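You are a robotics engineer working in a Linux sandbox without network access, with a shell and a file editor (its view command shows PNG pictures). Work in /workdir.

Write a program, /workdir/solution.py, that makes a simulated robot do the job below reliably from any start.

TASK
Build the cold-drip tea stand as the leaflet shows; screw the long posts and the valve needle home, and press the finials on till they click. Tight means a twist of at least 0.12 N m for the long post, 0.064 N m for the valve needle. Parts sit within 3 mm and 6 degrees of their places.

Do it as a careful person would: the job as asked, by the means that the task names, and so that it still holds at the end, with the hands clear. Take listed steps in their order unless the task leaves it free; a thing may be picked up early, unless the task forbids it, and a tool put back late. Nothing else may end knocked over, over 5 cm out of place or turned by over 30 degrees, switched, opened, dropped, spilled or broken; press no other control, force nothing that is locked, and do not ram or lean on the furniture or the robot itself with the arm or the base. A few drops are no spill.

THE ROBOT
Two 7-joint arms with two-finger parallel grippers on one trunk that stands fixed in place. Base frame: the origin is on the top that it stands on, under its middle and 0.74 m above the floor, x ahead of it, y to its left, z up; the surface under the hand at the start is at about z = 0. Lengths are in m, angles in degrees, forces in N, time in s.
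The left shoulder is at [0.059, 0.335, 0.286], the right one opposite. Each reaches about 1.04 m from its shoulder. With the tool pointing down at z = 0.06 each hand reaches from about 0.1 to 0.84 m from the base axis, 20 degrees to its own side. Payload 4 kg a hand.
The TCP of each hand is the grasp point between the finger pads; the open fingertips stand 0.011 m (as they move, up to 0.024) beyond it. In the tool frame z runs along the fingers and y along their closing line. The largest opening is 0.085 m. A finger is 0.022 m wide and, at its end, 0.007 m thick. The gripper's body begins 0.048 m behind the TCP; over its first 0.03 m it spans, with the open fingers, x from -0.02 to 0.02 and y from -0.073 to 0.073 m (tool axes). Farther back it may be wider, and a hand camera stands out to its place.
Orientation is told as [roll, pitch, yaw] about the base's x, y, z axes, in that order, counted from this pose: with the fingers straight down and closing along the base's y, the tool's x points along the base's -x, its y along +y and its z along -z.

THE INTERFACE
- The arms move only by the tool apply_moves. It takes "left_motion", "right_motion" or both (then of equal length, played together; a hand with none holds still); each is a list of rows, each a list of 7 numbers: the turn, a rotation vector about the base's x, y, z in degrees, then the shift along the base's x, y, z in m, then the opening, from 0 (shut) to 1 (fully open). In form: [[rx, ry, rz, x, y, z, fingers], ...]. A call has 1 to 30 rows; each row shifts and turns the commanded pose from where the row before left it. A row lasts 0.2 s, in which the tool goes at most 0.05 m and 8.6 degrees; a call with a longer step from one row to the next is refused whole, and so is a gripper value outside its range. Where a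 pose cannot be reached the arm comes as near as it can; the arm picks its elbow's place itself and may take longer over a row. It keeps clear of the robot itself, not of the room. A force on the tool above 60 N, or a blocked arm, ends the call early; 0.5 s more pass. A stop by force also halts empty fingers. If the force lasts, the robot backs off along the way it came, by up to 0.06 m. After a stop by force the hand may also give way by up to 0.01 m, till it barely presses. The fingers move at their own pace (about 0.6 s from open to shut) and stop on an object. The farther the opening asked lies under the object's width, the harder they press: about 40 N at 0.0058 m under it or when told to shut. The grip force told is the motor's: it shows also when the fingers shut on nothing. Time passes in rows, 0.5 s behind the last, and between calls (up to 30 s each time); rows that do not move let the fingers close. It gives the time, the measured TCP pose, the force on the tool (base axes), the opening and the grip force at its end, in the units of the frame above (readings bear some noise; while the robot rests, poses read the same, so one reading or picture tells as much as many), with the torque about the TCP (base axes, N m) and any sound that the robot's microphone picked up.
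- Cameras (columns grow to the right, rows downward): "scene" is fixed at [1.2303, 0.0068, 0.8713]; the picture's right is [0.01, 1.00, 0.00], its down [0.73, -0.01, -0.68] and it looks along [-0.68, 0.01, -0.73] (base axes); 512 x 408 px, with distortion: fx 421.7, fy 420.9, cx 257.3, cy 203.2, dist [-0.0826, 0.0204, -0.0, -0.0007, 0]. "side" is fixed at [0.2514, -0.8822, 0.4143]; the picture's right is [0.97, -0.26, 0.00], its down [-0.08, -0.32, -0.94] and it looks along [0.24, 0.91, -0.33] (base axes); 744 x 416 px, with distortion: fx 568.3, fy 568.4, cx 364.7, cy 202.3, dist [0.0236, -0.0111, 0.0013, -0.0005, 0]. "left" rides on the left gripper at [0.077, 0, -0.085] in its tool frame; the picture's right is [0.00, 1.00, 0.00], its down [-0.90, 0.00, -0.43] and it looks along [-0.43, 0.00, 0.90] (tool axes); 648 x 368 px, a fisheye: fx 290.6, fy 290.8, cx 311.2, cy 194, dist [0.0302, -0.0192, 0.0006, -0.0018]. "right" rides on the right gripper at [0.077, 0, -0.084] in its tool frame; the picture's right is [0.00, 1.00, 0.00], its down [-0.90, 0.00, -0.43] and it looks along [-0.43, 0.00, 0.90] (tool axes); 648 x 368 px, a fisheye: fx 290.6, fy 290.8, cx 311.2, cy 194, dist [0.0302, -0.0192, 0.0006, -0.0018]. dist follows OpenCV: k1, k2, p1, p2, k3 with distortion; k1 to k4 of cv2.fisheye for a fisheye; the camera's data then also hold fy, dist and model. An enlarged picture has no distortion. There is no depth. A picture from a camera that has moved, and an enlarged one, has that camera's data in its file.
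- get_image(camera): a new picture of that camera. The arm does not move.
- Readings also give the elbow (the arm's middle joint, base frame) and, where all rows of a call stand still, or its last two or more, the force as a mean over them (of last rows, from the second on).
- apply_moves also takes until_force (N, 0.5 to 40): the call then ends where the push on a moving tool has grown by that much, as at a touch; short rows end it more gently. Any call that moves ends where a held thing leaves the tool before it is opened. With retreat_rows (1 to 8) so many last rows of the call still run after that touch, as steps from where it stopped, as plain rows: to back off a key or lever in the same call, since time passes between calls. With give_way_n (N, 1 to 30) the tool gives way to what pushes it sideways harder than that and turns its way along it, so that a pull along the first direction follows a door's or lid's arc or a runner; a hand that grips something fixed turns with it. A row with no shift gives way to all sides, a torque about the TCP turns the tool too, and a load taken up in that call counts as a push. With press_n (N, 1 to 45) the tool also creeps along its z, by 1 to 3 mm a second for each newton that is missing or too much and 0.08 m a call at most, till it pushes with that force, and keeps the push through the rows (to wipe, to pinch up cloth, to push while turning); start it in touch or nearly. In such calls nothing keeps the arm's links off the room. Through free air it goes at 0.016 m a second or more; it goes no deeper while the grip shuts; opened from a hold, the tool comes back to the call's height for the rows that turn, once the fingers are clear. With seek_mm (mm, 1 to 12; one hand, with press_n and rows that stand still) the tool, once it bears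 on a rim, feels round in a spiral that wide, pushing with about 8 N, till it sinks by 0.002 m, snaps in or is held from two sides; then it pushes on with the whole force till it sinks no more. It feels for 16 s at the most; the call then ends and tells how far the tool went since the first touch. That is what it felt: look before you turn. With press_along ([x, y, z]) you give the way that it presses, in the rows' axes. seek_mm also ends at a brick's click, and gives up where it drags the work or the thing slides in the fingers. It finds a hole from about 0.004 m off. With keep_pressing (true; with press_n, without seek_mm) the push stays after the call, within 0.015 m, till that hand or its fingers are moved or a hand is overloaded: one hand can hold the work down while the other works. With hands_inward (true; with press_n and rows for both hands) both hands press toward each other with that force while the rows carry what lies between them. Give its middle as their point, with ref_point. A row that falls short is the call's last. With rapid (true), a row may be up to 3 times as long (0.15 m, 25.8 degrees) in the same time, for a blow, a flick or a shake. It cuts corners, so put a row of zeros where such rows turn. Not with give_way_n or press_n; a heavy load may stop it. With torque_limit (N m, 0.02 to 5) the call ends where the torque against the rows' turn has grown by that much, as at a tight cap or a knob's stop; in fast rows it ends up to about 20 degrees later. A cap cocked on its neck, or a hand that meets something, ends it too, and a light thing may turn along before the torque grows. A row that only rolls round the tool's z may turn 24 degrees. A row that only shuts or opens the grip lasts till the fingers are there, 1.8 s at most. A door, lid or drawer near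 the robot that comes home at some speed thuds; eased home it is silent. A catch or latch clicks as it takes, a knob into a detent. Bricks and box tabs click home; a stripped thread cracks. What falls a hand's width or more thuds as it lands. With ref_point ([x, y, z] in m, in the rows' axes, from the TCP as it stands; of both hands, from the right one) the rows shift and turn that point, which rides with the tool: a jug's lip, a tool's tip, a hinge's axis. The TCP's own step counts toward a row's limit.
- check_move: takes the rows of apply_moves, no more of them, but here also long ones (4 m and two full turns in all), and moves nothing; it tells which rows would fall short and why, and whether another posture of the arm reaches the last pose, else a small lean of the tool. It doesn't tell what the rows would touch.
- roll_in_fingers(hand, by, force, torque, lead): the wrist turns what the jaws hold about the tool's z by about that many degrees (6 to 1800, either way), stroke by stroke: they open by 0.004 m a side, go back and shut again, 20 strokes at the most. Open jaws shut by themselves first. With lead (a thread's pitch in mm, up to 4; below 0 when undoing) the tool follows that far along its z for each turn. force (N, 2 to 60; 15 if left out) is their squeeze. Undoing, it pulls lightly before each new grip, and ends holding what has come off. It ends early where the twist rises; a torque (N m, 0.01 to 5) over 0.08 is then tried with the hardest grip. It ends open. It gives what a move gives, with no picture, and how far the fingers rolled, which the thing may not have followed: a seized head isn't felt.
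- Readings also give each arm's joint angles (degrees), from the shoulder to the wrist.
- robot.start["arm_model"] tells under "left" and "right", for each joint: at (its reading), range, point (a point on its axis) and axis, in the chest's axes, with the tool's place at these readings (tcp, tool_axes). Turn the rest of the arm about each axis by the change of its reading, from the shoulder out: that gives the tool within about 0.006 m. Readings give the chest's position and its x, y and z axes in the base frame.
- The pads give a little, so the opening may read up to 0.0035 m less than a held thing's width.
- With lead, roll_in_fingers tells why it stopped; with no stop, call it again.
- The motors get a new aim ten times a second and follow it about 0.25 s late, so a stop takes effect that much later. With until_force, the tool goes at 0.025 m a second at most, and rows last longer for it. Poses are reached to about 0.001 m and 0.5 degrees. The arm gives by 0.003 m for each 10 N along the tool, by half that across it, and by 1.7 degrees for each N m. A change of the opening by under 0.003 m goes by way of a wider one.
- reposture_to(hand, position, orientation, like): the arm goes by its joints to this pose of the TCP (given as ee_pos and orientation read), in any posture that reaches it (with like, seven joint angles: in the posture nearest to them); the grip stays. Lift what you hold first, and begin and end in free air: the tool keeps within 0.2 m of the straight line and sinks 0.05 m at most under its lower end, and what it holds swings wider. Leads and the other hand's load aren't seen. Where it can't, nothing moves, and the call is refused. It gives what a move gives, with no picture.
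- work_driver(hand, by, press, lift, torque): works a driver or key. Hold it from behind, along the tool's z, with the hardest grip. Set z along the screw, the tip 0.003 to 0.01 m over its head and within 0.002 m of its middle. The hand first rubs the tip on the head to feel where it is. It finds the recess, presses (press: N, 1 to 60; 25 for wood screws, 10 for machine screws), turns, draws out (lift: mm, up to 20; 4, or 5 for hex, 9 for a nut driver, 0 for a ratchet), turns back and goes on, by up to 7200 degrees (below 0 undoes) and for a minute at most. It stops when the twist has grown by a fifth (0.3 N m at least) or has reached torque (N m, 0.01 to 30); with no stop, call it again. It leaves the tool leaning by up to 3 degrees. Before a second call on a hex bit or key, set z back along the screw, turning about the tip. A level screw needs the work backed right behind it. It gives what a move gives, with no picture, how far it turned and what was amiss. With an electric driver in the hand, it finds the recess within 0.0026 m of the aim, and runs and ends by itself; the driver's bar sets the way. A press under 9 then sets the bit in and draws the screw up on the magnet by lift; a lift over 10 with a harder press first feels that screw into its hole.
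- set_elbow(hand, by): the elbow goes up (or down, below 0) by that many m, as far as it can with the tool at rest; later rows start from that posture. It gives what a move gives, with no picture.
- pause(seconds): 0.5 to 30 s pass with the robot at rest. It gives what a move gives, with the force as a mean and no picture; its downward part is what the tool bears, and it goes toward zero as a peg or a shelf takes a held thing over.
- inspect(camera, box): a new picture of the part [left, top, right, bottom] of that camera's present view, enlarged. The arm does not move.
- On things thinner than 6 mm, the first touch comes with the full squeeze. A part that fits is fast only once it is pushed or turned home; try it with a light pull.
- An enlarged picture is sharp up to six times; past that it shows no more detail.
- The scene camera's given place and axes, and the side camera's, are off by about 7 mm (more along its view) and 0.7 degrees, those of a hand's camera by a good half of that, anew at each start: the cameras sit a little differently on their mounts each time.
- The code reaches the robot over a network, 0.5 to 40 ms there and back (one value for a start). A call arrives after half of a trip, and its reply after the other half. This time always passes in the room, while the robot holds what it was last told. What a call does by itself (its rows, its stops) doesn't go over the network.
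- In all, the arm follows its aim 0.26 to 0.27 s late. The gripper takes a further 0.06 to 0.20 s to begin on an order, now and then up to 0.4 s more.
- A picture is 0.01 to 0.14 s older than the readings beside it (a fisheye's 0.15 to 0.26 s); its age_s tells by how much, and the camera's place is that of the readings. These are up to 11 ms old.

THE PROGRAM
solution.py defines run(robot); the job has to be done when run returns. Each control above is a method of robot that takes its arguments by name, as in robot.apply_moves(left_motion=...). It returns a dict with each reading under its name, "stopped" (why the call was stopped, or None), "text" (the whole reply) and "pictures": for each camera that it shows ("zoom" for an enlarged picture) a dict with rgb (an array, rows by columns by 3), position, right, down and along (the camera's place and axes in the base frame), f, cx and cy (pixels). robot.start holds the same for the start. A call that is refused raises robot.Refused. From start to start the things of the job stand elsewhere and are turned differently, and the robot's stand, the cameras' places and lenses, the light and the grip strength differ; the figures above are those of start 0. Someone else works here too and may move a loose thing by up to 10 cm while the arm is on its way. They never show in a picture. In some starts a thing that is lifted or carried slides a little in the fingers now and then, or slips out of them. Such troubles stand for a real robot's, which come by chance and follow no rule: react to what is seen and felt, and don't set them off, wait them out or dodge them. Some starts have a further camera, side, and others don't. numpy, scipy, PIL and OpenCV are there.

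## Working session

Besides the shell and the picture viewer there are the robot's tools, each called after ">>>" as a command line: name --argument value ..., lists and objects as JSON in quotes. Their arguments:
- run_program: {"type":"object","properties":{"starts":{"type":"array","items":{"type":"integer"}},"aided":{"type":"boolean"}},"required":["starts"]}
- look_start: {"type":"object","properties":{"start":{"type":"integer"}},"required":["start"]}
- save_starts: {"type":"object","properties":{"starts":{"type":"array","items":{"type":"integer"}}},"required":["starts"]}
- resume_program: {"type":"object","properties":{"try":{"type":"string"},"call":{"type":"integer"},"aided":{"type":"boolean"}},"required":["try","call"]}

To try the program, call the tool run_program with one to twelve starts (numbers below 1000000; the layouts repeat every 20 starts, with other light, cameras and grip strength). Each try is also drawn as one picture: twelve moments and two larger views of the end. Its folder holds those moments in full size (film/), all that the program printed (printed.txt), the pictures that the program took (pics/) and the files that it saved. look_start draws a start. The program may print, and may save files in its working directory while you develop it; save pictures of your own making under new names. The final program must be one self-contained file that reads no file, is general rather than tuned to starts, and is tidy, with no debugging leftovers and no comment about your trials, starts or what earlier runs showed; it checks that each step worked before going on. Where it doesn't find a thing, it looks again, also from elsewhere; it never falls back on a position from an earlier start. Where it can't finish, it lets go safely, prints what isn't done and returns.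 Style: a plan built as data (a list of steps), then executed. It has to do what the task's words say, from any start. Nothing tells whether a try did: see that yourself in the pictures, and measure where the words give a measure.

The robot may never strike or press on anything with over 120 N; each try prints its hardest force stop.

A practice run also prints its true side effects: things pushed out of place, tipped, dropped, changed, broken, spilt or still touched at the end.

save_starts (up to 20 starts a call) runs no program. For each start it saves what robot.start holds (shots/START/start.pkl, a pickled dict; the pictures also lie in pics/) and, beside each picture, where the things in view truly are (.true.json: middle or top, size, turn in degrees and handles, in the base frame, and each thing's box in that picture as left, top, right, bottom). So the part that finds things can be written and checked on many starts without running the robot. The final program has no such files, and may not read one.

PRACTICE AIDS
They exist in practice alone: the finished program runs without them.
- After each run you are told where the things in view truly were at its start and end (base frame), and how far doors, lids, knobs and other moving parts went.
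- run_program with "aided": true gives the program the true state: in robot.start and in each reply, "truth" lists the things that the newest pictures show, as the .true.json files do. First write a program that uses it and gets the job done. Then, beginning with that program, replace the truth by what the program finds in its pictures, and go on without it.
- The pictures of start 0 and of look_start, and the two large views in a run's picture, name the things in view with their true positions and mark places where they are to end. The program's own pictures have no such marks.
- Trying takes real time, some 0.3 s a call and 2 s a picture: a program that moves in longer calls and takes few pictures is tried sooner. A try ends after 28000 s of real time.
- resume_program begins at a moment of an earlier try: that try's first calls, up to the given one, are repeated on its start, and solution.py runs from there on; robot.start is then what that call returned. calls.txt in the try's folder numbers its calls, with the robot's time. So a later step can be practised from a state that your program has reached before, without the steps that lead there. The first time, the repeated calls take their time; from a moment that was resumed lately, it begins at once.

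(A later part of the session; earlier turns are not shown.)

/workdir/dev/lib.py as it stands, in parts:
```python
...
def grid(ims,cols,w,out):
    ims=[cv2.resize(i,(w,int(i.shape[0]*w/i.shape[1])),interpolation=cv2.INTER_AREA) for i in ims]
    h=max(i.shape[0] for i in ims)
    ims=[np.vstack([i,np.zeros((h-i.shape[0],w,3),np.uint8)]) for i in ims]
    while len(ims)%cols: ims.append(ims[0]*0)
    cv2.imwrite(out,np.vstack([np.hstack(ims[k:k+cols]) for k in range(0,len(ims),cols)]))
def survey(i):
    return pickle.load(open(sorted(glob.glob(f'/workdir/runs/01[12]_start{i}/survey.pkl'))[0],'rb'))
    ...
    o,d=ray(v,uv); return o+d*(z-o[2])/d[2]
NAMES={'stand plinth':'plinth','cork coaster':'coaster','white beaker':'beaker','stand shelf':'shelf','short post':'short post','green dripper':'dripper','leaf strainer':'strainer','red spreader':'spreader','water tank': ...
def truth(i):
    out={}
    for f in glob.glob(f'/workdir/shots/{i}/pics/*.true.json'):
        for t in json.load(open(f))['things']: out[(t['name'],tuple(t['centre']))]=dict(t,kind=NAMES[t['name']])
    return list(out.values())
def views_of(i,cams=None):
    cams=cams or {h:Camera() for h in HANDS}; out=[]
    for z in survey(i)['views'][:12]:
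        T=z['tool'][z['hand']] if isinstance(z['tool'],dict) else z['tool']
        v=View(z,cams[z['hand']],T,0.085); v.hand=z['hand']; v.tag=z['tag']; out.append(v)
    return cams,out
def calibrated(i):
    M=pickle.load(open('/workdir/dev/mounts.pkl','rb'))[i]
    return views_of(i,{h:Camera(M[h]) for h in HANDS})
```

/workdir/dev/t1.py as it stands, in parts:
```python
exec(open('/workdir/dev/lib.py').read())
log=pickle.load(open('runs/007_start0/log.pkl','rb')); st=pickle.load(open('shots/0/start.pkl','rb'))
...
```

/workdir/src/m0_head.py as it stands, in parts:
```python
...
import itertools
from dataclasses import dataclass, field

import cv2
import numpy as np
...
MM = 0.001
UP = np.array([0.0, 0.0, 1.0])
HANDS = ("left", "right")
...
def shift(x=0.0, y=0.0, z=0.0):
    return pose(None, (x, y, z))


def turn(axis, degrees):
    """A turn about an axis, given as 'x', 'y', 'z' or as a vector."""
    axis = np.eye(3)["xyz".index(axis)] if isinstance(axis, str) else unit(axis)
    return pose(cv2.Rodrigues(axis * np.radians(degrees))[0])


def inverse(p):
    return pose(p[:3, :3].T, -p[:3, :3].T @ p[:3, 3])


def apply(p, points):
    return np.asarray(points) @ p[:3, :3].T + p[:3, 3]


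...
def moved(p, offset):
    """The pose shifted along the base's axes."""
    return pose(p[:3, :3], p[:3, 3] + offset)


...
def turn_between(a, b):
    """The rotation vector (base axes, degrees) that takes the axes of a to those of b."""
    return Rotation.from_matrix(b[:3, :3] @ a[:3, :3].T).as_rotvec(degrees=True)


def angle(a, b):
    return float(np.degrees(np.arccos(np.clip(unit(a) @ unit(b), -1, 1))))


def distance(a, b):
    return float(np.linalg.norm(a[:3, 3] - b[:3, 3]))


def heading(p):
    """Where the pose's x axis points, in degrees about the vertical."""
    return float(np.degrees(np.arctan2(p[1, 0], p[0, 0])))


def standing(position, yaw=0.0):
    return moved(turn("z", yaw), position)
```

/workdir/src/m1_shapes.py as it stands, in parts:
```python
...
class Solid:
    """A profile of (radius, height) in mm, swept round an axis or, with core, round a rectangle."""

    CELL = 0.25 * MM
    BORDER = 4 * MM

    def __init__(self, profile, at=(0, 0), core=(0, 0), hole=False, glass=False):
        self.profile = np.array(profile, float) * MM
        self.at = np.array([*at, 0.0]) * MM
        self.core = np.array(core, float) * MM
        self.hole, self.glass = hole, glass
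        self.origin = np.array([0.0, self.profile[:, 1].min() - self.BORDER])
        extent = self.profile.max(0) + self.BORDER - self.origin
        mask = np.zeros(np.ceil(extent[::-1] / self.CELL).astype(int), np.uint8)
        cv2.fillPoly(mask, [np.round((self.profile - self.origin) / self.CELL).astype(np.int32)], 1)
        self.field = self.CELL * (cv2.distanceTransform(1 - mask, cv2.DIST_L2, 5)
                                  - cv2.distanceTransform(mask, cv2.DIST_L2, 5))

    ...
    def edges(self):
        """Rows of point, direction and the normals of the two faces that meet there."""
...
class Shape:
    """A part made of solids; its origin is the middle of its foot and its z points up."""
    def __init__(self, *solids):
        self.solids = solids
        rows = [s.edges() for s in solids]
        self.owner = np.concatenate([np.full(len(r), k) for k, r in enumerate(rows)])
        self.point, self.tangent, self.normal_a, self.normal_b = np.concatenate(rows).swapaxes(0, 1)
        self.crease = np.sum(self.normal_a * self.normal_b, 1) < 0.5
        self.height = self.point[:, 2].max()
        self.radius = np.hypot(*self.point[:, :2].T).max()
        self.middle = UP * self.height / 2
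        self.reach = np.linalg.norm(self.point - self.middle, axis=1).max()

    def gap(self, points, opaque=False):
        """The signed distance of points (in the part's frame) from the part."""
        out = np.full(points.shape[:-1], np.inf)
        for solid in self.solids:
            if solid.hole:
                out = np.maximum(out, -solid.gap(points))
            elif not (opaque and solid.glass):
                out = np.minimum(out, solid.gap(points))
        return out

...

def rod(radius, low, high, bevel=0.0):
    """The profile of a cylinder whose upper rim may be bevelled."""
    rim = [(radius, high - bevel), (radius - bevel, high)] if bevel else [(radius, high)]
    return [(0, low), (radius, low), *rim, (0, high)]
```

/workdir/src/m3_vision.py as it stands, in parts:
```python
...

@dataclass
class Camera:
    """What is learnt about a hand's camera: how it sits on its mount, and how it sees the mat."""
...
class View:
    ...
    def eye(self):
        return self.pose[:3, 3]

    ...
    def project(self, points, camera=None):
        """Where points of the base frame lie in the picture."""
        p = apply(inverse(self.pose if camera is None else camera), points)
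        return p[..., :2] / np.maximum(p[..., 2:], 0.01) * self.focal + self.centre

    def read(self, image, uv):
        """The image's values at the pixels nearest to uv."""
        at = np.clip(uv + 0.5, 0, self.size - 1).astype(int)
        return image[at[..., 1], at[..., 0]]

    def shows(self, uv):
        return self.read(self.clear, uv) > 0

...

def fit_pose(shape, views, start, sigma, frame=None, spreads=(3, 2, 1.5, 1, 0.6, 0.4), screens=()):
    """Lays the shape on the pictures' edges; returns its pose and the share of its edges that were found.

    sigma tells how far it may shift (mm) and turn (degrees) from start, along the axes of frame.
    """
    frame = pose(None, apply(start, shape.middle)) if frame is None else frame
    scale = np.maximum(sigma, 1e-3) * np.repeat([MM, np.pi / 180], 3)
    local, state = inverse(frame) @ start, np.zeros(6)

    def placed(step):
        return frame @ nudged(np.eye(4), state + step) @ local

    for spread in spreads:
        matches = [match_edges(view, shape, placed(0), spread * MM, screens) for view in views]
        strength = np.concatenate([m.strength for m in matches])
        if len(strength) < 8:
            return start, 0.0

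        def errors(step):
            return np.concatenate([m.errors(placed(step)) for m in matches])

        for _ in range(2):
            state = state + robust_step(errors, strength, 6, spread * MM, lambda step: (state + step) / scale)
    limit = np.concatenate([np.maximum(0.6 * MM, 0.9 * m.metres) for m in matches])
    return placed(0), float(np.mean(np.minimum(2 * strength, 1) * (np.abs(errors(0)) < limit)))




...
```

View /workdir/pics/a.png

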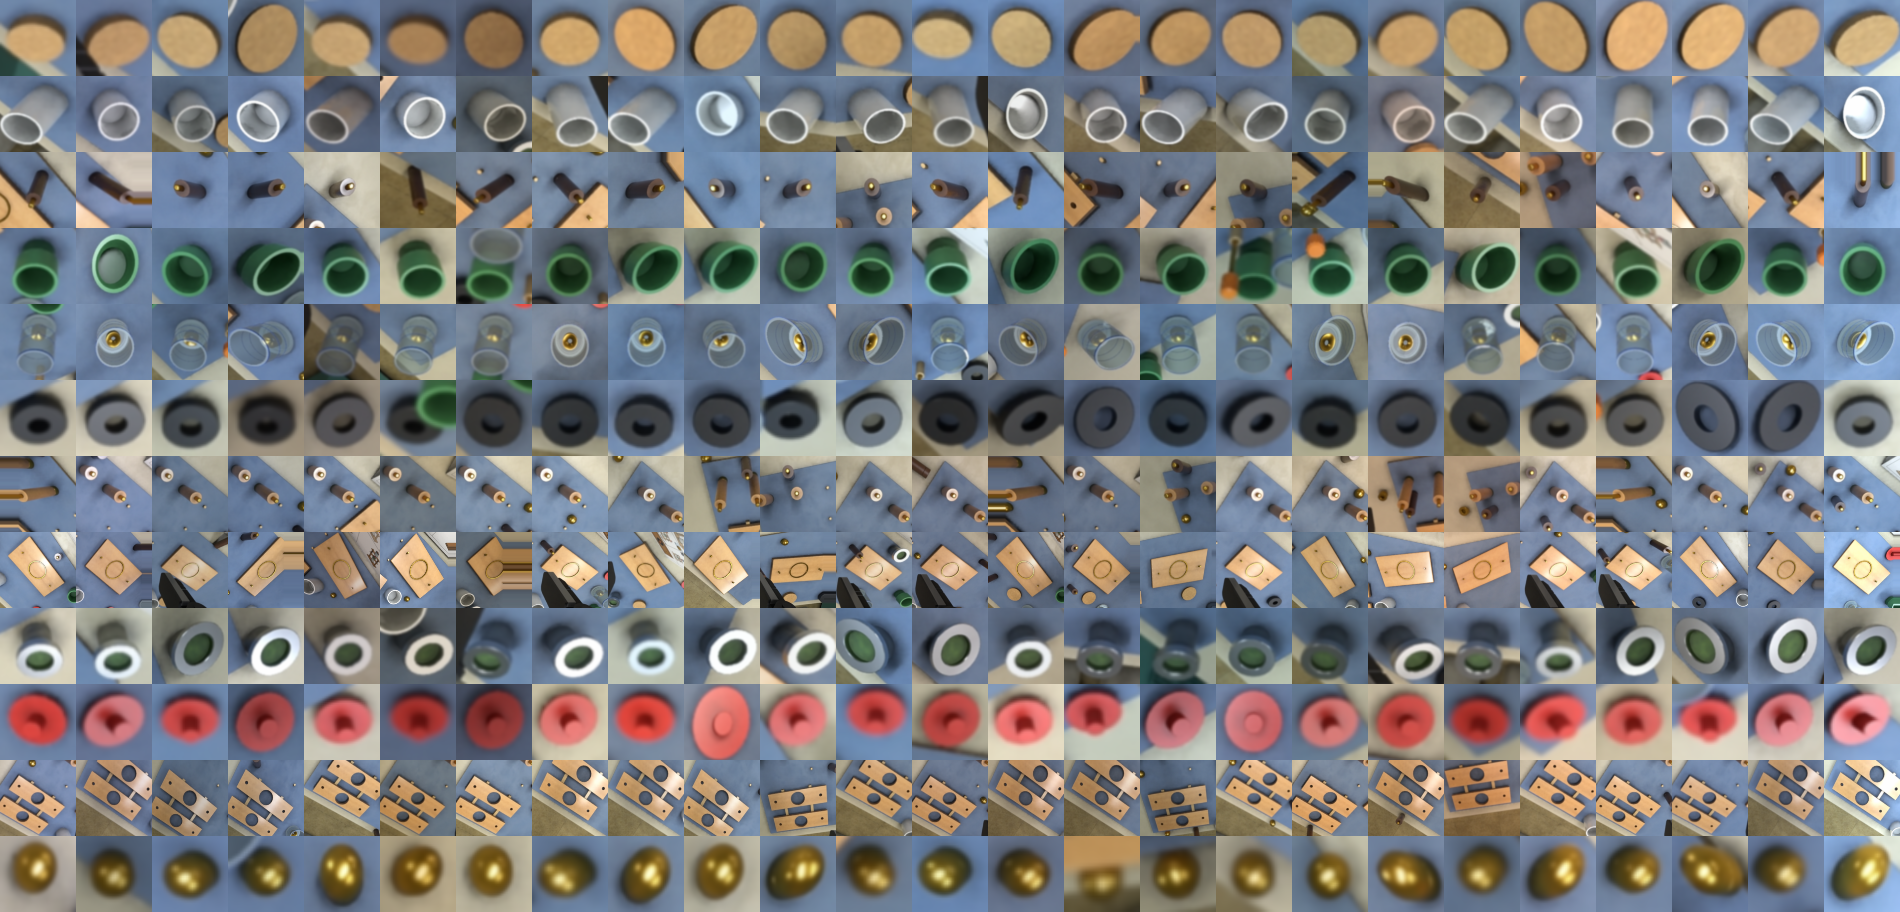

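```bash
cd /workdir && python3 - <<'E'
s=open('src/m3_vision.py').read()
s=s.replace('''@dataclass
class Camera:''','''# Mean and spread of log(red / green), log(blue / green) and log brightness, all relative to the mat.
COLOURS = {
    "mat": ((0.0, 0.0, -0.1), (0.02, 0.035, 0.3)),
    "table": ((0.19, -0.32, 0.2), (0.02, 0.03, 0.25)),
    "floor": ((0.24, -0.55, -0.4), (0.03, 0.06, 0.25)),
    "white": ((0.13, -0.18, 0.15), (0.025, 0.04, 0.3)),
    "black": ((0.13, -0.15, -1.0), (0.03, 0.04, 0.45)),
    "steel": ((0.08, -0.14, -0.55), (0.06, 0.1, 0.25)),
    "glass": ((0.05, -0.14, -0.05), (0.03, 0.05, 0.2)),
    "wood": ((0.36, -0.52, 0.15), (0.04, 0.07, 0.25)),
    "glossy wood": ((0.24, -0.3, 0.42), (0.05, 0.08, 0.15)),
    "shaded wood": ((0.35, -0.37, -0.4), (0.07, 0.13, 0.2)),
    "dark wood": ((0.3, -0.22, -0.9), (0.08, 0.1, 0.3)),
    "brass": ((0.36, -1.05, -0.45), (0.07, 0.22, 0.45)),
    "green": ((-0.33, -0.53, -0.7), (0.12, 0.1, 0.45)),
    "leaves": ((-0.06, -0.5, -0.5), (0.07, 0.1, 0.3)),
    "red": ((1.05, -0.24, -0.3), (0.28, 0.07, 0.4)),
    "orange": ((0.75, -0.95, 0.0), (0.15, 0.22, 0.3)),
}


def log_colour(rgb):
    log = np.log(rgb + 8.0)
    return np.stack([log[..., 0] - log[..., 1], log[..., 2] - log[..., 1], log.mean(-1)], -1)


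def mat_colour(views):
    """The colour of the mat, which is the large blue area in the views."""
    seen = np.concatenate([log_colour(v.image[::4, ::4])[v.clear[::4, ::4] > 0] for v in views])
    seen = seen[seen[:, 2] > np.median(seen[:, 2]) - 0.5]
    blueness = seen[:, 1] - seen[:, 0]
    return np.median(seen[blueness > np.percentile(blueness, 96) - 0.08], 0)


@dataclass
class Camera:''')
s=s.replace('''    def shows(self, uv):''','''    @cached_property
    def colours(self):
        """For each of the COLOURS, how likely each pixel shows it (0 to 255)."""
        seen = log_colour(cv2.pyrDown(self.image)) - self.camera.mat_colour.astype(np.float32)
        odds = {name: np.exp(-0.5 * np.sum(((seen - np.float32(mean)) / np.float32(spread)) ** 2, -1))
                / np.sqrt(np.prod(spread), dtype=np.float32) for name, (mean, spread) in COLOURS.items()}
        total = sum(odds.values()) + 0.2
        return {name: cv2.pyrUp((255 * value / total).astype(np.uint8), dstsize=tuple(self.size))
                for name, value in odds.items()}

    def likeness(self, colours):
        return sum(self.colours[name].astype(np.float32) for name in colours) / 255

    def shows(self, uv):''')
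open('src/m3_vision.py','w').write(s)
s=open('src/m0_head.py').read()
s=s.replace('from dataclasses import dataclass, field\n','from dataclasses import dataclass, field\nfrom functools import cached_property\n')
open('src/m0_head.py','w').write(s)
s=open('dev/lib.py').read()
s=s.replace('''    return cams,out''','''    for h in HANDS: cams[h].mat_colour=mat_colour([v for v in out if v.hand==h and v.tag=='survey'])
    return cams,out''')
s+='''PAL={"mat":(90,60,30),"table":(60,90,90),"floor":(0,50,50),"white":(255,255,255),"black":(0,0,0),"steel":(140,140,140),"glass":(255,220,0),"wood":(120,190,240),"glossy wood":(220,200,255),"shaded wood":(40,100,180),"dark wood":(160,0,160),"brass":(0,255,255),"green":(0,200,0),"leaves":(120,255,160),"red":(0,0,255),"orange":(0,140,255)}
def classmap(v):
    return sum(v.colours[k][...,None]/255*np.array(c) for k,c in PAL.items()).clip(0,255).astype(np.uint8)
'''
open('dev/lib.py','w').write(s)
E
cat > dev/t2.py <<'E'
exec(open('/workdir/dev/lib.py').read())
ims=[]
for i,ks in ((6,(1,4)),(5,(4,)),(3,(1,2)),(12,(2,))):
    cams,V=calibrated(i)
    ims+=[classmap(V[k])[:500] for k in ks]
grid(ims,3,648,'pics/a.png')
for i in range(20):
    st=pickle.load(open(f'shots/{i}/start.pkl','rb')); c=st['pictures']['scene']; print(i,np.round(c['position'],2),c['rgb'].shape[:2],round(c['f']),'side' in st['pictures'],st['arm_model']['left']['point'][0],end=' | ')
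print(st['arm_model']['left']['range'])
E
export OMP_NUM_THREADS=1 OPENBLAS_NUM_THREADS=1; python3 dev/t2.py
```

```text
0 [1.23 0.01 0.87] (408, 512) 422 True [0.06, 0.33, -0.1283] | 1 [1.14 0.12 0.86] (408, 512) 354 True [0.06, 0.33, -0.1283] | 2 [1.22 0.05 0.77] (408, 512) 387 True [0.06, 0.33, -0.1283] | 3 [1.5  0.39 0.96] (408, 512) 501 True [0.06, 0.33, -0.1283] | 4 [ 0.57 -0.75  0.77] (408, 512) 463 True [0.06, 0.33, -0.1283] | 5 [1.21 0.16 0.79] (408, 512) 386 True [0.06, 0.33, -0.1283] | 6 [1.31 0.05 1.22] (408, 512) 470 True [0.06, 0.33, -0.1283] | 7 [ 1.19 -0.01  0.94] (408, 512) 411 True [0.06, 0.33, -0.1283] | 8 [1.   0.55 0.82] (408, 512) 432 True [0.06, 0.33, -0.1283] | 9 [1.5  0.14 1.01] (408, 512) 501 True [0.06, 0.33, -0.1283] | 10 [1.29 0.25 0.69] (408, 512) 429 True [0.06, 0.33, -0.1283] | 11 [1.46 0.39 1.07] (408, 512) 501 True [0.06, 0.33, -0.1283] | 12 [1.15 0.71 1.06] (408, 512) 501 True [0.06, 0.33, -0.1283] | 13 [1.5  0.41 0.93] (408, 512) 501 True [0.06, 0.33, -0.1283] | 14 [1.1  0.22 0.86] (408, 512) 337 True [0.06, 0.33, -0.1283] | 15 [ 1.04 -0.9   0.88] (408, 512) 501 True [0.06, 0.33, -0.1283] | 16 [1.23 0.35 0.71] (408, 512) 387 True [0.06, 0.33, -0.1283] | 17 [1.33 0.1  0.61] (408, 512) 404 True [0.06, 0.33, -0.1283] | 18 [ 1.06 -0.02  0.9 ] (408, 512) 378 True [0.06, 0.33, -0.1283] | 19 [1.52 0.09 1.01] (408, 512) 501 True [0.06, 0.33, -0.1283] | [[-175.0, 175.0], [-126.0, 126.0], [-175.0, 175.0], [2.0, 145.0], [-175.0, 175.0], [-117.0, 117.0], [-175.0, 175.0]]
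```

View /workdir/pics/a.png

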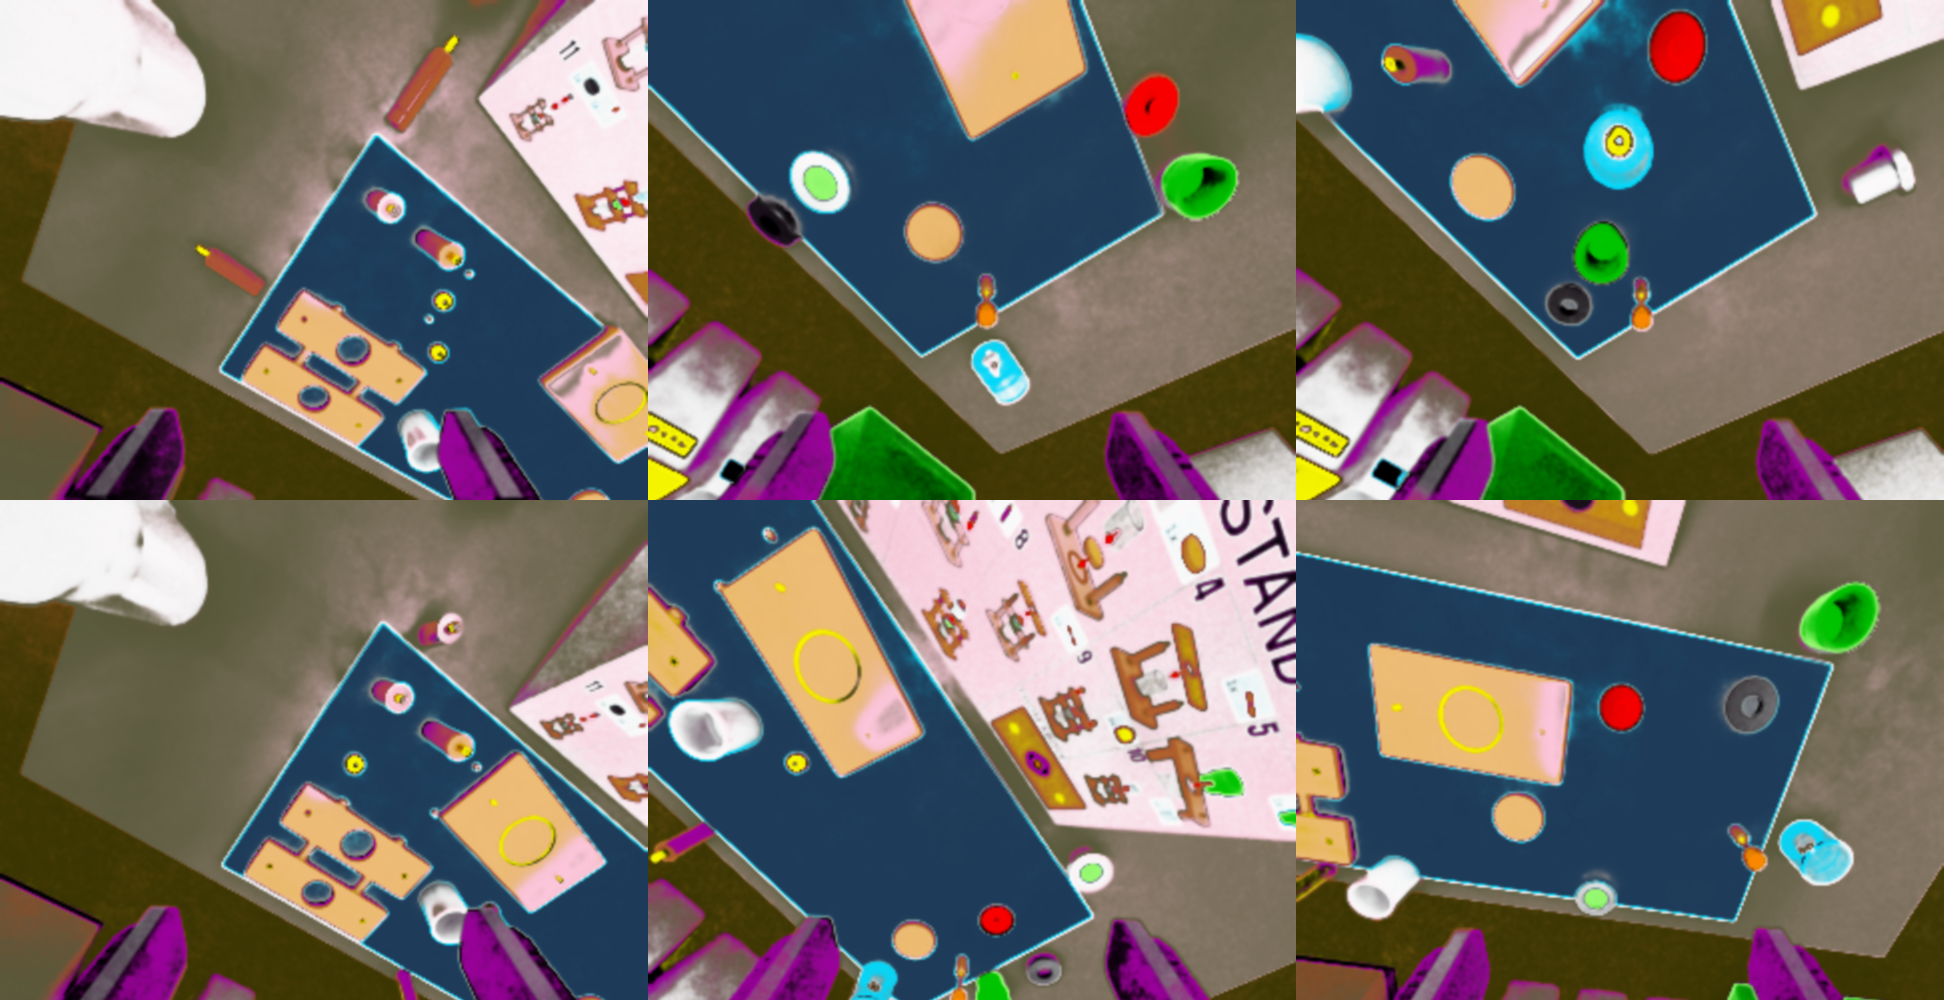

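```bash
cd /workdir && cat > dev/t2.py <<'E'
exec(open('/workdir/dev/lib.py').read())
S=survey(8)['views']; S2=survey(15)['views']
ims=[S[12]['rgb'],S[0]['rgb'],S[1]['rgb'],S2[0]['rgb'],S2[8]['rgb']]
print(S[12]['cx'],S[12]['cy'],S[0]['cx'],S[0]['cy'],S[8]['cx'],S[8]['cy'])
cams,V=calibrated(3); v=V[2]; f=log_colour(v.image)-v.camera.mat_colour
print([np.round(f[y,x],2) for x,y in ((450,310),(400,130),(600,130),(330,100))])
grid([i[:,:,::-1] for i in ims],5,390,'pics/a.png')
E
export OMP_NUM_THREADS=1 OPENBLAS_NUM_THREADS=1; python3 dev/t2.py
```

```text
327.1 393.5 324.3 348.1 329.0 453.8
[array([ 0.17, -0.23,  0.23], dtype=float32), array([ 0.16, -0.22,  0.43], dtype=float32), array([ 0.17, -0.22,  0.25], dtype=float32), array([ 0.17, -0.22,  0.49], dtype=float32)]
```

View /workdir/pics/a.png

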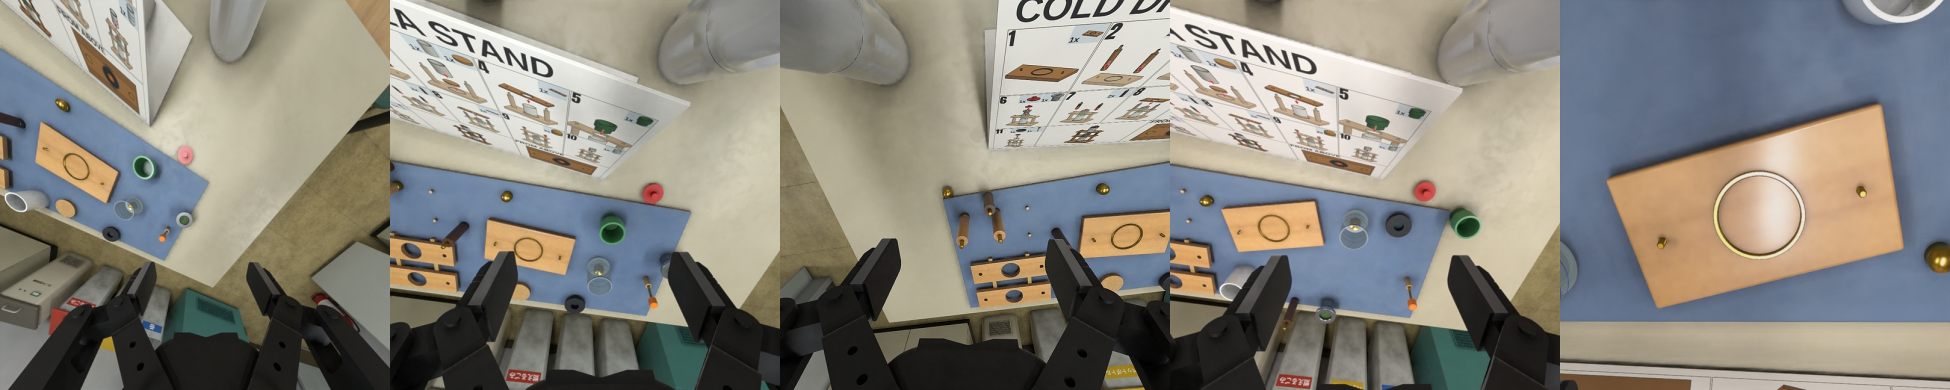

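```bash
cd /workdir && python3 - <<'E'
s=open('src/m1_shapes.py').read()
s=s.replace('''    """A profile of (radius, height) in mm, swept round an axis or, with core, round a rectangle."""
''','''    """A profile of (radius, height) in mm, swept round an axis or, with core, round a rectangle.

    look names the colours that it shows; a solid with no look is a hole in the solids before it.
    """
''')
s=s.replace('def __init__(self, profile, at=(0, 0), core=(0, 0), hole=False, glass=False):','def __init__(self, profile, look, at=(0, 0), core=(0, 0)):')
s=s.replace('self.hole, self.glass = hole, glass','self.look, self.hole, self.glass = look, not look, "glass" in look')
s=s.replace('''        self.owner = np.concatenate([np.full(len(r), k) for k, r in enumerate(rows)])
''','')
s=s.replace('''    def gap(self, points, opaque=False):''','''    @cached_property
    def swatches(self):
        """Points spread inside the part, by the look that they have."""
        draw = np.random.default_rng(0)
        found = {}
        for solid in self.solids:
            if not solid.hole:
                half = solid.core + solid.profile[:, 0].max()
                low, high = np.r_[-half, solid.profile[:, 1].min()], np.r_[half, solid.profile[:, 1].max()]
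                points = solid.at + draw.uniform(low, high, (4000, 3))
                inside = points[np.maximum(solid.gap(points), self.gap(points)) < -0.8 * MM]
                found.setdefault(solid.look, []).extend(spread_out(inside, 6 if found else 30))
        return {look: np.array(points) for look, points in found.items()}

    def gap(self, points, opaque=False):''')
s=s.replace('''def rod(''','''def spread_out(points, count):
    """So many of the points, chosen far from one another."""
    chosen, gaps = [], np.linalg.norm(points - points[0], axis=1)
    for _ in range(count):
        chosen.append(points[gaps.argmax()])
        gaps = np.minimum(gaps, np.linalg.norm(points - chosen[-1], axis=1))
    return np.array(chosen)


def rod(''')
s=s.replace('''    return [(0, low), (radius, low), *rim, (0, high)]
''','''    return [(0, low), (radius, low), *rim, (0, high)]


def tube(inner, outer, low, high):
    return [(inner, low), (outer, low), (outer, high), (inner, high)]
''')
open('src/m1_shapes.py','w').write(s)
s=open('src/m3_vision.py').read()
s=s.replace('''    "black": (''','''    "paper": ((0.17, -0.225, 0.33), (0.015, 0.02, 0.2)),
    "black": (''')
s=s.replace('((0.24, -0.3, 0.42), (0.05, 0.08, 0.15))','((0.26, -0.31, 0.42), (0.04, 0.08, 0.15))')
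open('src/m3_vision.py','w').write(s)
E
cat > src/m2_parts.py <<'E'
WOOD, BRASS, HOLE = ("wood", "glossy wood"), ("brass",), ()
POST_X = 75

SHAPES = {
    "plinth": Shape(Solid([(0, 0), (2, 1.5), (2, 14.8), (0.8, 16), (0, 16)], WOOD, core=(98, 53)),
                    Solid(tube(31, 34, 16, 19), BRASS),
                    *(Solid(rod(3, 16, 27, 0.8), BRASS, at=(x, 0)) for x in (POST_X, -POST_X))),
    "shelf": Shape(Solid(rod(1, 0, 10), WOOD, core=(94, 28)), Solid(rod(23, 0, 10), HOLE),
                   *(Solid(rod(4.6, 0, 10), HOLE, at=(x, 0)) for x in (POST_X, -POST_X))),
    "long post": Shape(Solid(rod(11, 0, 100), (*WOOD, "shaded wood")), Solid(rod(4, 100, 120, 1), BRASS)),
    "short post": Shape(Solid(rod(11, 0, 70), ("dark wood", "shaded wood")), Solid(rod(4, 70, 87, 1), BRASS)),
    "coaster": Shape(Solid(rod(29, 0, 12), ("wood",))),
    "beaker": Shape(Solid([(0, 0), (27, 0), (27, 64), (24, 64), (24, 5), (0, 5)], ("white",))),
    "dripper": Shape(Solid([(0, 0), (21.7, 0), (21.7, 24), (27, 24), (27, 50), (23, 50), (23, 26), (0, 26)],
                           ("green",))),
    "strainer": Shape(Solid([(0, 0), (15.5, 0), (17.5, 2), (17.5, 36.5), (26, 36.5), (26, 44.7), (15.5, 44.7),
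                             (15.5, 33), (0, 33)], ("white", "steel", "black", "leaves")),
                      Solid(rod(15.5, 33, 35.5), ("leaves",))),
    "spreader": Shape(Solid([(0, 0), (13.7, 0), (13.7, 6), (22, 6), (22, 9), (7, 9), (7, 23), (0, 23)], ("red",))),
    "finial": Shape(Solid([(0, 0), (11, 0), (11, 13), (9, 17), (5, 20), (0, 20)], BRASS)),
    "tank": Shape(Solid([(0, 0), (21, 0), (21, 9), (28, 9), (28, 75), (25, 75), (25, 12), (0, 12)], ("glass",)),
                  Solid(rod(11.7, 12, 26), BRASS)),
    "lid": Shape(Solid([(11, 0), (24, 0), (24, 6), (28, 6), (28, 15.5), (27, 16.5), (11, 16.5)],
                       ("black", "steel"))),
    "needle": Shape(Solid(rod(9, 70, 90, 2), ("orange",)), Solid(rod(3, 0, 70), BRASS)),
}
LEAFLET_FACE = Shape(Solid(rod(0.5, -1, 1), ("paper",), core=(210, 155)))
LEAFLET_LEAN = shift(z=0.002) @ turn("x", 60) @ shift(y=0.155)
E
cat > src/m4_find.py <<'E'
# ---------------------------------------------------------------- finding things

MAT_TOP = 0.010
WORK_AREA = np.array([[0.0, -0.55], [1.02, 0.62]])


def cells(low, high, step):
    """A grid of (x, y) points."""
    return np.stack(np.meshgrid(*(np.arange(a, b, step) for a, b in zip(low, high)), indexing="ij"), -1)


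def at_height(xy, z):
    return np.concatenate([xy, np.broadcast_to(z, xy.shape[:-1])[..., None]], -1)


def agreement(views, maps, points):
    """The mean of the views' maps where they show the points."""
    total = weight = 0.0
    for view, values in zip(views, maps):
        uv = view.project(points)
        shown = view.shows(uv)
        total, weight = total + shown * view.read(values, uv), weight + shown
    return total / (weight + 0.1)


class Mat:
    """The blue mat: its pose, its half sides and where its surface is bare."""

    STEP = 0.002

    def __init__(self, views):
        grid = cells(*WORK_AREA, self.STEP)
        blue = agreement(views, [v.likeness(["mat"]) for v in views], at_height(grid, MAT_TOP))
        solid = cv2.morphologyEx(np.uint8(blue > 0.5), cv2.MORPH_OPEN, np.ones((7, 7), np.uint8))
        _, labels, stats, _ = cv2.connectedComponentsWithStats(cv2.dilate(solid, np.ones((21, 21), np.uint8)))
        points = grid[(labels == 1 + stats[1:, cv2.CC_STAT_AREA].argmax()) & (solid > 0)]
        yaw = cv2.minAreaRect(np.float32(points))[2]
        flat = points @ turn("z", yaw)[:2, :2]
        low, high = np.percentile(flat, [0.3, 99.7], axis=0)
        self.place = turn("z", yaw) @ shift(*(low + high) / 2)
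        self.half = (high - low) / 2 * 1.006

    def inset(self, xy):
        """How far inside the mat's border the points lie."""
        return np.min(self.half - np.abs((xy - self.place[:2, 3]) @ self.place[:2, :2]), -1)

    def height(self, xy):
        return MAT_TOP * (self.inset(xy) > 0)


def find_leaflet(views):
    """The pose of the middle of the leaflet's lower edge (y pointing behind it), and how well it fits."""
    maps = [cv2.blur(v.likeness(["paper"]), (15, 15)) - 0.5 * v.likeness(["table", "mat", "floor"]) for v in views]
    face = apply(LEAFLET_LEAN, at_height(cells((-0.2, -0.145), (0.21, 0.15), 0.0485), 0.0)).reshape(-1, 3)
    spots, best = cells((0.05, -0.5), (0.9, 0.6), 0.02).reshape(-1, 2), []
    for yaw in range(0, 360, 6):
        offsets = apply(turn("z", yaw), face)
        behind = turn("z", yaw)[:2, 1]
        facing = spots[spots @ behind < 0.15]
        facing = facing[agreement(views, maps, at_height(facing + behind * 0.02, 0.035)) > 0]
        if len(facing):
            scores = agreement(views, maps, at_height(facing, 0.0)[:, None] + offsets).mean(1)
            best.append((scores.max(), standing([*facing[scores.argmax()], 0], yaw)))
    fits = []
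    for _, foot in sorted(best, key=lambda b: -b[0])[:4]:
        place, quality = fit_pose(LEAFLET_FACE, views, foot @ LEAFLET_LEAN, [30, 30, 0, 0, 0, 8],
                                  spreads=(16, 12, 9, 6, 4, 3, 2), slack=3 * MM)
        fits.append((place @ inverse(LEAFLET_LEAN), quality))
    return max(fits, key=lambda f: f[1], default=(None, 0.0))


def lies(name):
    """The ways in which the part may lie: its axes, and how unusual that is."""
    if name in ("plinth", "shelf"):
        return [(turn("z", yaw), 0.0) for yaw in range(0, 180, 5)]
    if name == "coaster":
        return [(np.eye(4), 0.0)]
    odd = {"lid": (), "spreader": (30, 130), "strainer": (76,), "finial": (30, 90)}.get(name, (30, 60, 90))
    return [(np.eye(4), 0.0), (turn("x", 180), 0.05),
            *((turn("z", yaw) @ turn("y", tilt), 0.04 if tilt > 70 else 0.08)
              for tilt in odd for yaw in range(0, 360, 15))]


def settled(shape, place, ground):
    """The pose raised or lowered till the part touches the ground."""
    points = apply(place, shape.point)
    return moved(place, UP * np.max(ground(points[:, :2]) - points[:, 2]))


class Search:
    """Looks for parts in some views, over a region; what is found is not taken for another part again."""

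    def __init__(self, views, ground, low, high, step=0.004, screens=()):
        self.views, self.ground, self.step, self.screens = views, ground, step, list(screens)
        self.grid = cells(low, high, step)
        self.claimed = [np.zeros(v.clear.shape, np.uint8) for v in views]
        self.taken = []
        self.layers = {}

    def claim(self, shape, place):
        """Leaves the pixels of a known thing out of further searches."""
        self.taken.append((shape, place))
        for view, mask in zip(self.views, self.claimed):
            for solid in shape.solids:
                if not solid.hole:
                    uv = view.project(apply(place, solid.edges()[:, 0]))
                    hull = cv2.convexHull(np.round(np.clip(uv, -5000, 5000)).astype(np.int32))
                    cv2.fillConvexPoly(mask, hull, 1)
                    cv2.polylines(mask, [hull], True, 1, 3)

    def maps(self, look):
        return [v.likeness(look) * (1 - 0.7 * mask) for v, mask in zip(self.views, self.claimed)]

    def pixels(self, level):
        """For a layer of the grid, so many steps over the ground: each view's pixel and its share."""
        if level not in self.layers:
            points = at_height(self.grid, self.ground(self.grid) + level * self.step)
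            uvs = [view.project(points) for view in self.views]
            shown = np.array([view.shows(uv) for view, uv in zip(self.views, uvs)], np.float32)
            self.layers[level] = ([np.clip(uv + 0.5, 0, view.size - 1).astype(np.int16)
                                   for view, uv in zip(self.views, uvs)], np.float16(shown / (shown.sum(0) + 0.1)))
        return self.layers[level]

    def guesses(self, name, maps, count):
        """The poses in which the part's colours fit best."""
        shape, layers, found = SHAPES[name], {}, []
        pad = int(shape.reach / self.step) + 2
        rows, cols = self.grid.shape[:2]

        def layer(look, level):
            if (look, level) not in layers:
                uvs, shares = self.pixels(level)
                layers[look, level] = np.pad(sum(cv2.remap(values, uv, None, cv2.INTER_NEAREST) * share
                                                 for values, uv, share in zip(maps[look], uvs, shares)), pad)
            return layers[look, level]

        for axes, unusual in lies(name):
            for stilts in ((0.0, 0.01) if name == "shelf" else (0.0,)):
                place = moved(settled(shape, axes @ shift(*-shape.middle), lambda xy: 0.0), UP * stilts)
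                score, total = np.zeros((rows, cols), np.float32), 0
                for look, points in shape.swatches.items():
                    for i, j, level in np.round(apply(place, points) / self.step).astype(int):
                        score += layer(look, level)[pad + i:pad + i + rows, pad + j:pad + j + cols]
                        total += 1
                for _ in range(4):
                    i, j = np.unravel_index(score.argmax(), score.shape)
                    spot = self.grid[i, j]
                    found.append((score[i, j] / total - unusual, unusual, stilts,
                                  moved(place, [*spot, self.ground(spot)])))
                    score[max(i - 6, 0):i + 7, max(j - 6, 0):j + 7] = 0
        chosen = []
        for guess in sorted(found, key=lambda g: -g[0]):
            place = guess[3]
            twins = [g for g in chosen if distance(g[3] @ shift(*shape.middle), place @ shift(*shape.middle)) < 0.03]
            alike = any(np.linalg.norm(turn_between(g[3], place)) < 40 and g[2] == guess[2] for g in twins)
            if guess[0] > 0.12 and len(chosen) < count and not alike and (len(twins) < count / 2 or not guess[1]):
                chosen.append(guess)
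        return chosen

    def refine(self, shape, place, stilts, views, first):
        """Fits the part to the edges in the views, resting on the ground."""
        def ground(xy):
            return self.ground(xy) + stilts

        place, _ = fit_pose(shape, views, settled(shape, place, ground), [6, 6, 1.5, 8, 8, 8],
                            spreads=(first, 0.7 * first, 2), screens=self.screens)
        points = apply(place, shape.point)
        axis = place[:3, 2] * np.sign(place[2, 2])
        flat = angle(axis, UP) < 12 and np.ptp(self.ground(points[points[:, 2] < points[:, 2].min() + 0.012, :2])) == 0
        if flat:
            place = straightened(shape, place)
        return fit_pose(shape, views, settled(shape, place, ground), [4, 4, 0, 0, 0, 4] if flat else [4, 4, 1, 6, 6, 6],
                        spreads=(2, 1.3, 0.8, 0.6), screens=self.screens)

    def find(self, name, count=8, first=4.0):
        """The best pose for the part, and a score for it from 0 to 1."""
        shape = SHAPES[name]
        maps = {look: self.maps(look) for look in shape.swatches}
        best = (None, 0.0)
        for _, unusual, stilts, place in self.guesses(name, maps, count):
            middle = apply(place, shape.middle)
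            views = sorted((v for v in self.views if v.shows(v.project(middle))),
                           key=lambda v: np.linalg.norm(v.eye - middle))[:3]
            if not views:
                continue
            place, quality = self.refine(shape, place, stilts, views, first)
            colour = np.concatenate([agreement(self.views, maps[look], apply(place, points))
                                     for look, points in shape.swatches.items()]).mean()
            inside = apply(place, np.concatenate(list(shape.swatches.values())))
            clash = any(np.mean(other.gap(apply(inverse(at), inside)) < -MM) > 0.1 for other, at in self.taken)
            score = np.sqrt(colour) * quality * (1 - unusual) * (not clash)
            if score > best[1]:
                best = (place, score)
        return best


def straightened(shape, place):
    """The pose turned about the part's middle till its axis is plumb."""
    middle, axis = apply(place, shape.middle), place[:3, 2] * np.sign(place[2, 2])
    upright = turn(np.cross(axis, UP), angle(axis, UP))
    return shift(*middle) @ upright @ shift(*-middle) @ place
E
python3 - <<'E'
s=open('/workdir/src/m3_vision.py').read()
s=s.replace('0.6, 0.4), screens=()):','0.6, 0.4), screens=(), slack=0.6 * MM):').replace('np.maximum(0.6 * MM, 0.9 * m.metres)','np.maximum(slack, 0.9 * m.metres)')
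open('/workdir/src/m3_vision.py','w').write(s)
E
cat > dev/t3.py <<'E'
exec(open('/workdir/dev/lib.py').read())
import time
ims=[]
for i in range(20):
    cams,V=views_of(i); V=V[:6]; t0=time.time()
    [v.colours for v in V]; t1=time.time()
    mat=Mat(V); t2=time.time(); L,q=find_leaflet(V); t3=time.time()
    S=Search(V,mat.height,*WORK_AREA,0.006); P,s=S.find('plinth',first=9); t4=time.time()
    t=[t for t in truth(i) if t['kind']=='plinth'][0]
    print(i,'mat',np.round(mat.place[:2,3],3),round(heading(mat.place),1),np.round(mat.half*2,3),'leaf',np.round(L[:2,3],3),round(heading(L)),round(q,2),'plinth',np.round((P[:3,3]-t['centre'])*1000),round((heading(P)-t['yaw']+90)%180-90,1),round(s,2),np.round(np.diff([t0,t1,t2,t3,t4]),1))
    ims.append(draw(V[0],[(LEAFLET_FACE,L@LEAFLET_LEAN)])[:500])
grid(ims,7,280,'pics/a.png')
E
export OMP_NUM_THREADS=1 OPENBLAS_NUM_THREADS=1; python3 dev/t3.py
```

```text
0 mat [0.518 0.017] 44.9 [0.744 0.334] leaf [0.344 0.173] 47 0.71 plinth [  1.   2. -16.] 0.8 0.39 [0.3 0.1 0.7 0.6]
1 mat [0.519 0.015] 45.0 [0.734 0.333] leaf [0.371 0.197] 48 0.64 plinth [  2.  -3. -16.] -0.4 0.32 [0.3 0.1 0.7 0.7]
2 mat [0.537 0.022] 44.9 [0.73  0.332] leaf [0.333 0.157] 36 0.73 plinth [  4.  -6. -11.] -0.6 0.45 [0.3 0.1 0.7 0.7]
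3 mat [0.516 0.021] 44.6 [0.746 0.333] leaf [0.385 0.166] 46 0.76 plinth [ -4.   5. -15.] -2.1 0.23 [0.3 0.1 0.7 0.7]
4 mat [0.511 0.018] 44.7 [0.729 0.33 ] leaf [0.344 0.191] 59 0.61 plinth [ -6.   2. -16.] -1.5 0.31 [0.3 0.1 0.7 0.7]
5 mat [0.521 0.017] 46.0 [0.742 0.335] leaf [0.403 0.196] 43 0.7 plinth [ -2.  -1. -16.] -0.5 0.33 [0.3 0.1 0.7 0.7]
6 mat [0.519 0.014] 45.2 [0.74  0.337] leaf [0.286 0.113] 38 0.83 plinth [ -0.  -2. -12.] 1.0 0.5 [0.3 0.1 0.7 0.6]
7 mat [0.517 0.022] 45.3 [0.731 0.331] leaf [0.346 0.16 ] 43 0.72 plinth [  3.   2. -14.] 0.0 0.35 [0.3 0.1 0.7 0.7]
8 mat [0.502 0.084] 89.8 [0.733 0.33 ] leaf [0.27  0.034] 81 0.74 plinth [ -1.   3. -16.] 1.9 0.36 [0.3 0.1 0.7 0.7]
9 mat [0.516 0.013] 45.7 [0.736 0.333] leaf [0.414 0.242] 49 0.66 plinth [ -1.  -0. -16.] 1.7 0.24 [0.3 0.1 0.8 0.7]
10 mat [0.518 0.013] 44.1 [0.738 0.334] leaf [0.319 0.147] 37 0.77 plinth [ -4.  -4. -15.] 2.7 0.28 [0.3 0.1 0.8 0.9]
11 mat [0.513 0.019] 44.8 [0.735 0.33 ] leaf [0.376 0.184] 49 0.68 plinth [ -6.   4. -16.] 2.3 0.27 [0.3 0.1 0.7 0.8]
12 mat [0.504 0.028] 89.6 [0.734 0.334] leaf [ 0.254 -0.003] 90 0.62 plinth [  3.  -3. -15.] 0.1 0.35 [0.3 0.1 0.7 0.7]
13 mat [0.519 0.018] 45.0 [0.741 0.334] leaf [0.392 0.235] 46 0.56 plinth [  0.   1. -15.] 3.6 0.22 [0.3 0.1 0.7 0.6]
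14 mat [0.515 0.017] 45.0 [0.737 0.334] leaf [0.402 0.229] 41 0.73 plinth [ -2.   1. -15.] -0.2 0.43 [0.3 0.1 0.7 0.7]
15 mat [0.51  0.035] 90.0 [0.734 0.334] leaf [0.286 0.033] 87 0.89 plinth [  8.  -2. -15.] 0.1 0.31 [0.3 0.1 0.7 0.7]
16 mat [0.525 0.024] 44.9 [0.735 0.332] leaf [0.319 0.161] 48 0.84 plinth [  2.   5. -16.] 0.7 0.22 [0.3 0.1 0.7 0.8]
17 mat [0.514 0.017] 45.5 [0.741 0.332] leaf [0.35  0.194] 41 0.61 plinth [ -3.   2. -16.] 1.3 0.18 [0.3 0.1 0.7 0.8]
18 mat [0.525 0.028] 46.3 [0.74  0.334] leaf [0.388 0.229] 40 0.77 plinth [  4.   9. -15.] 0.5 0.33 [0.3 0.1 0.7 0.6]
19 mat [0.518 0.016] 45.3 [0.725 0.33 ] leaf [0.35  0.161] 44 0.63 plinth [  0.  -0. -16.] 2.1 0.2 [0.3 0.1 0.7 0.7]
```

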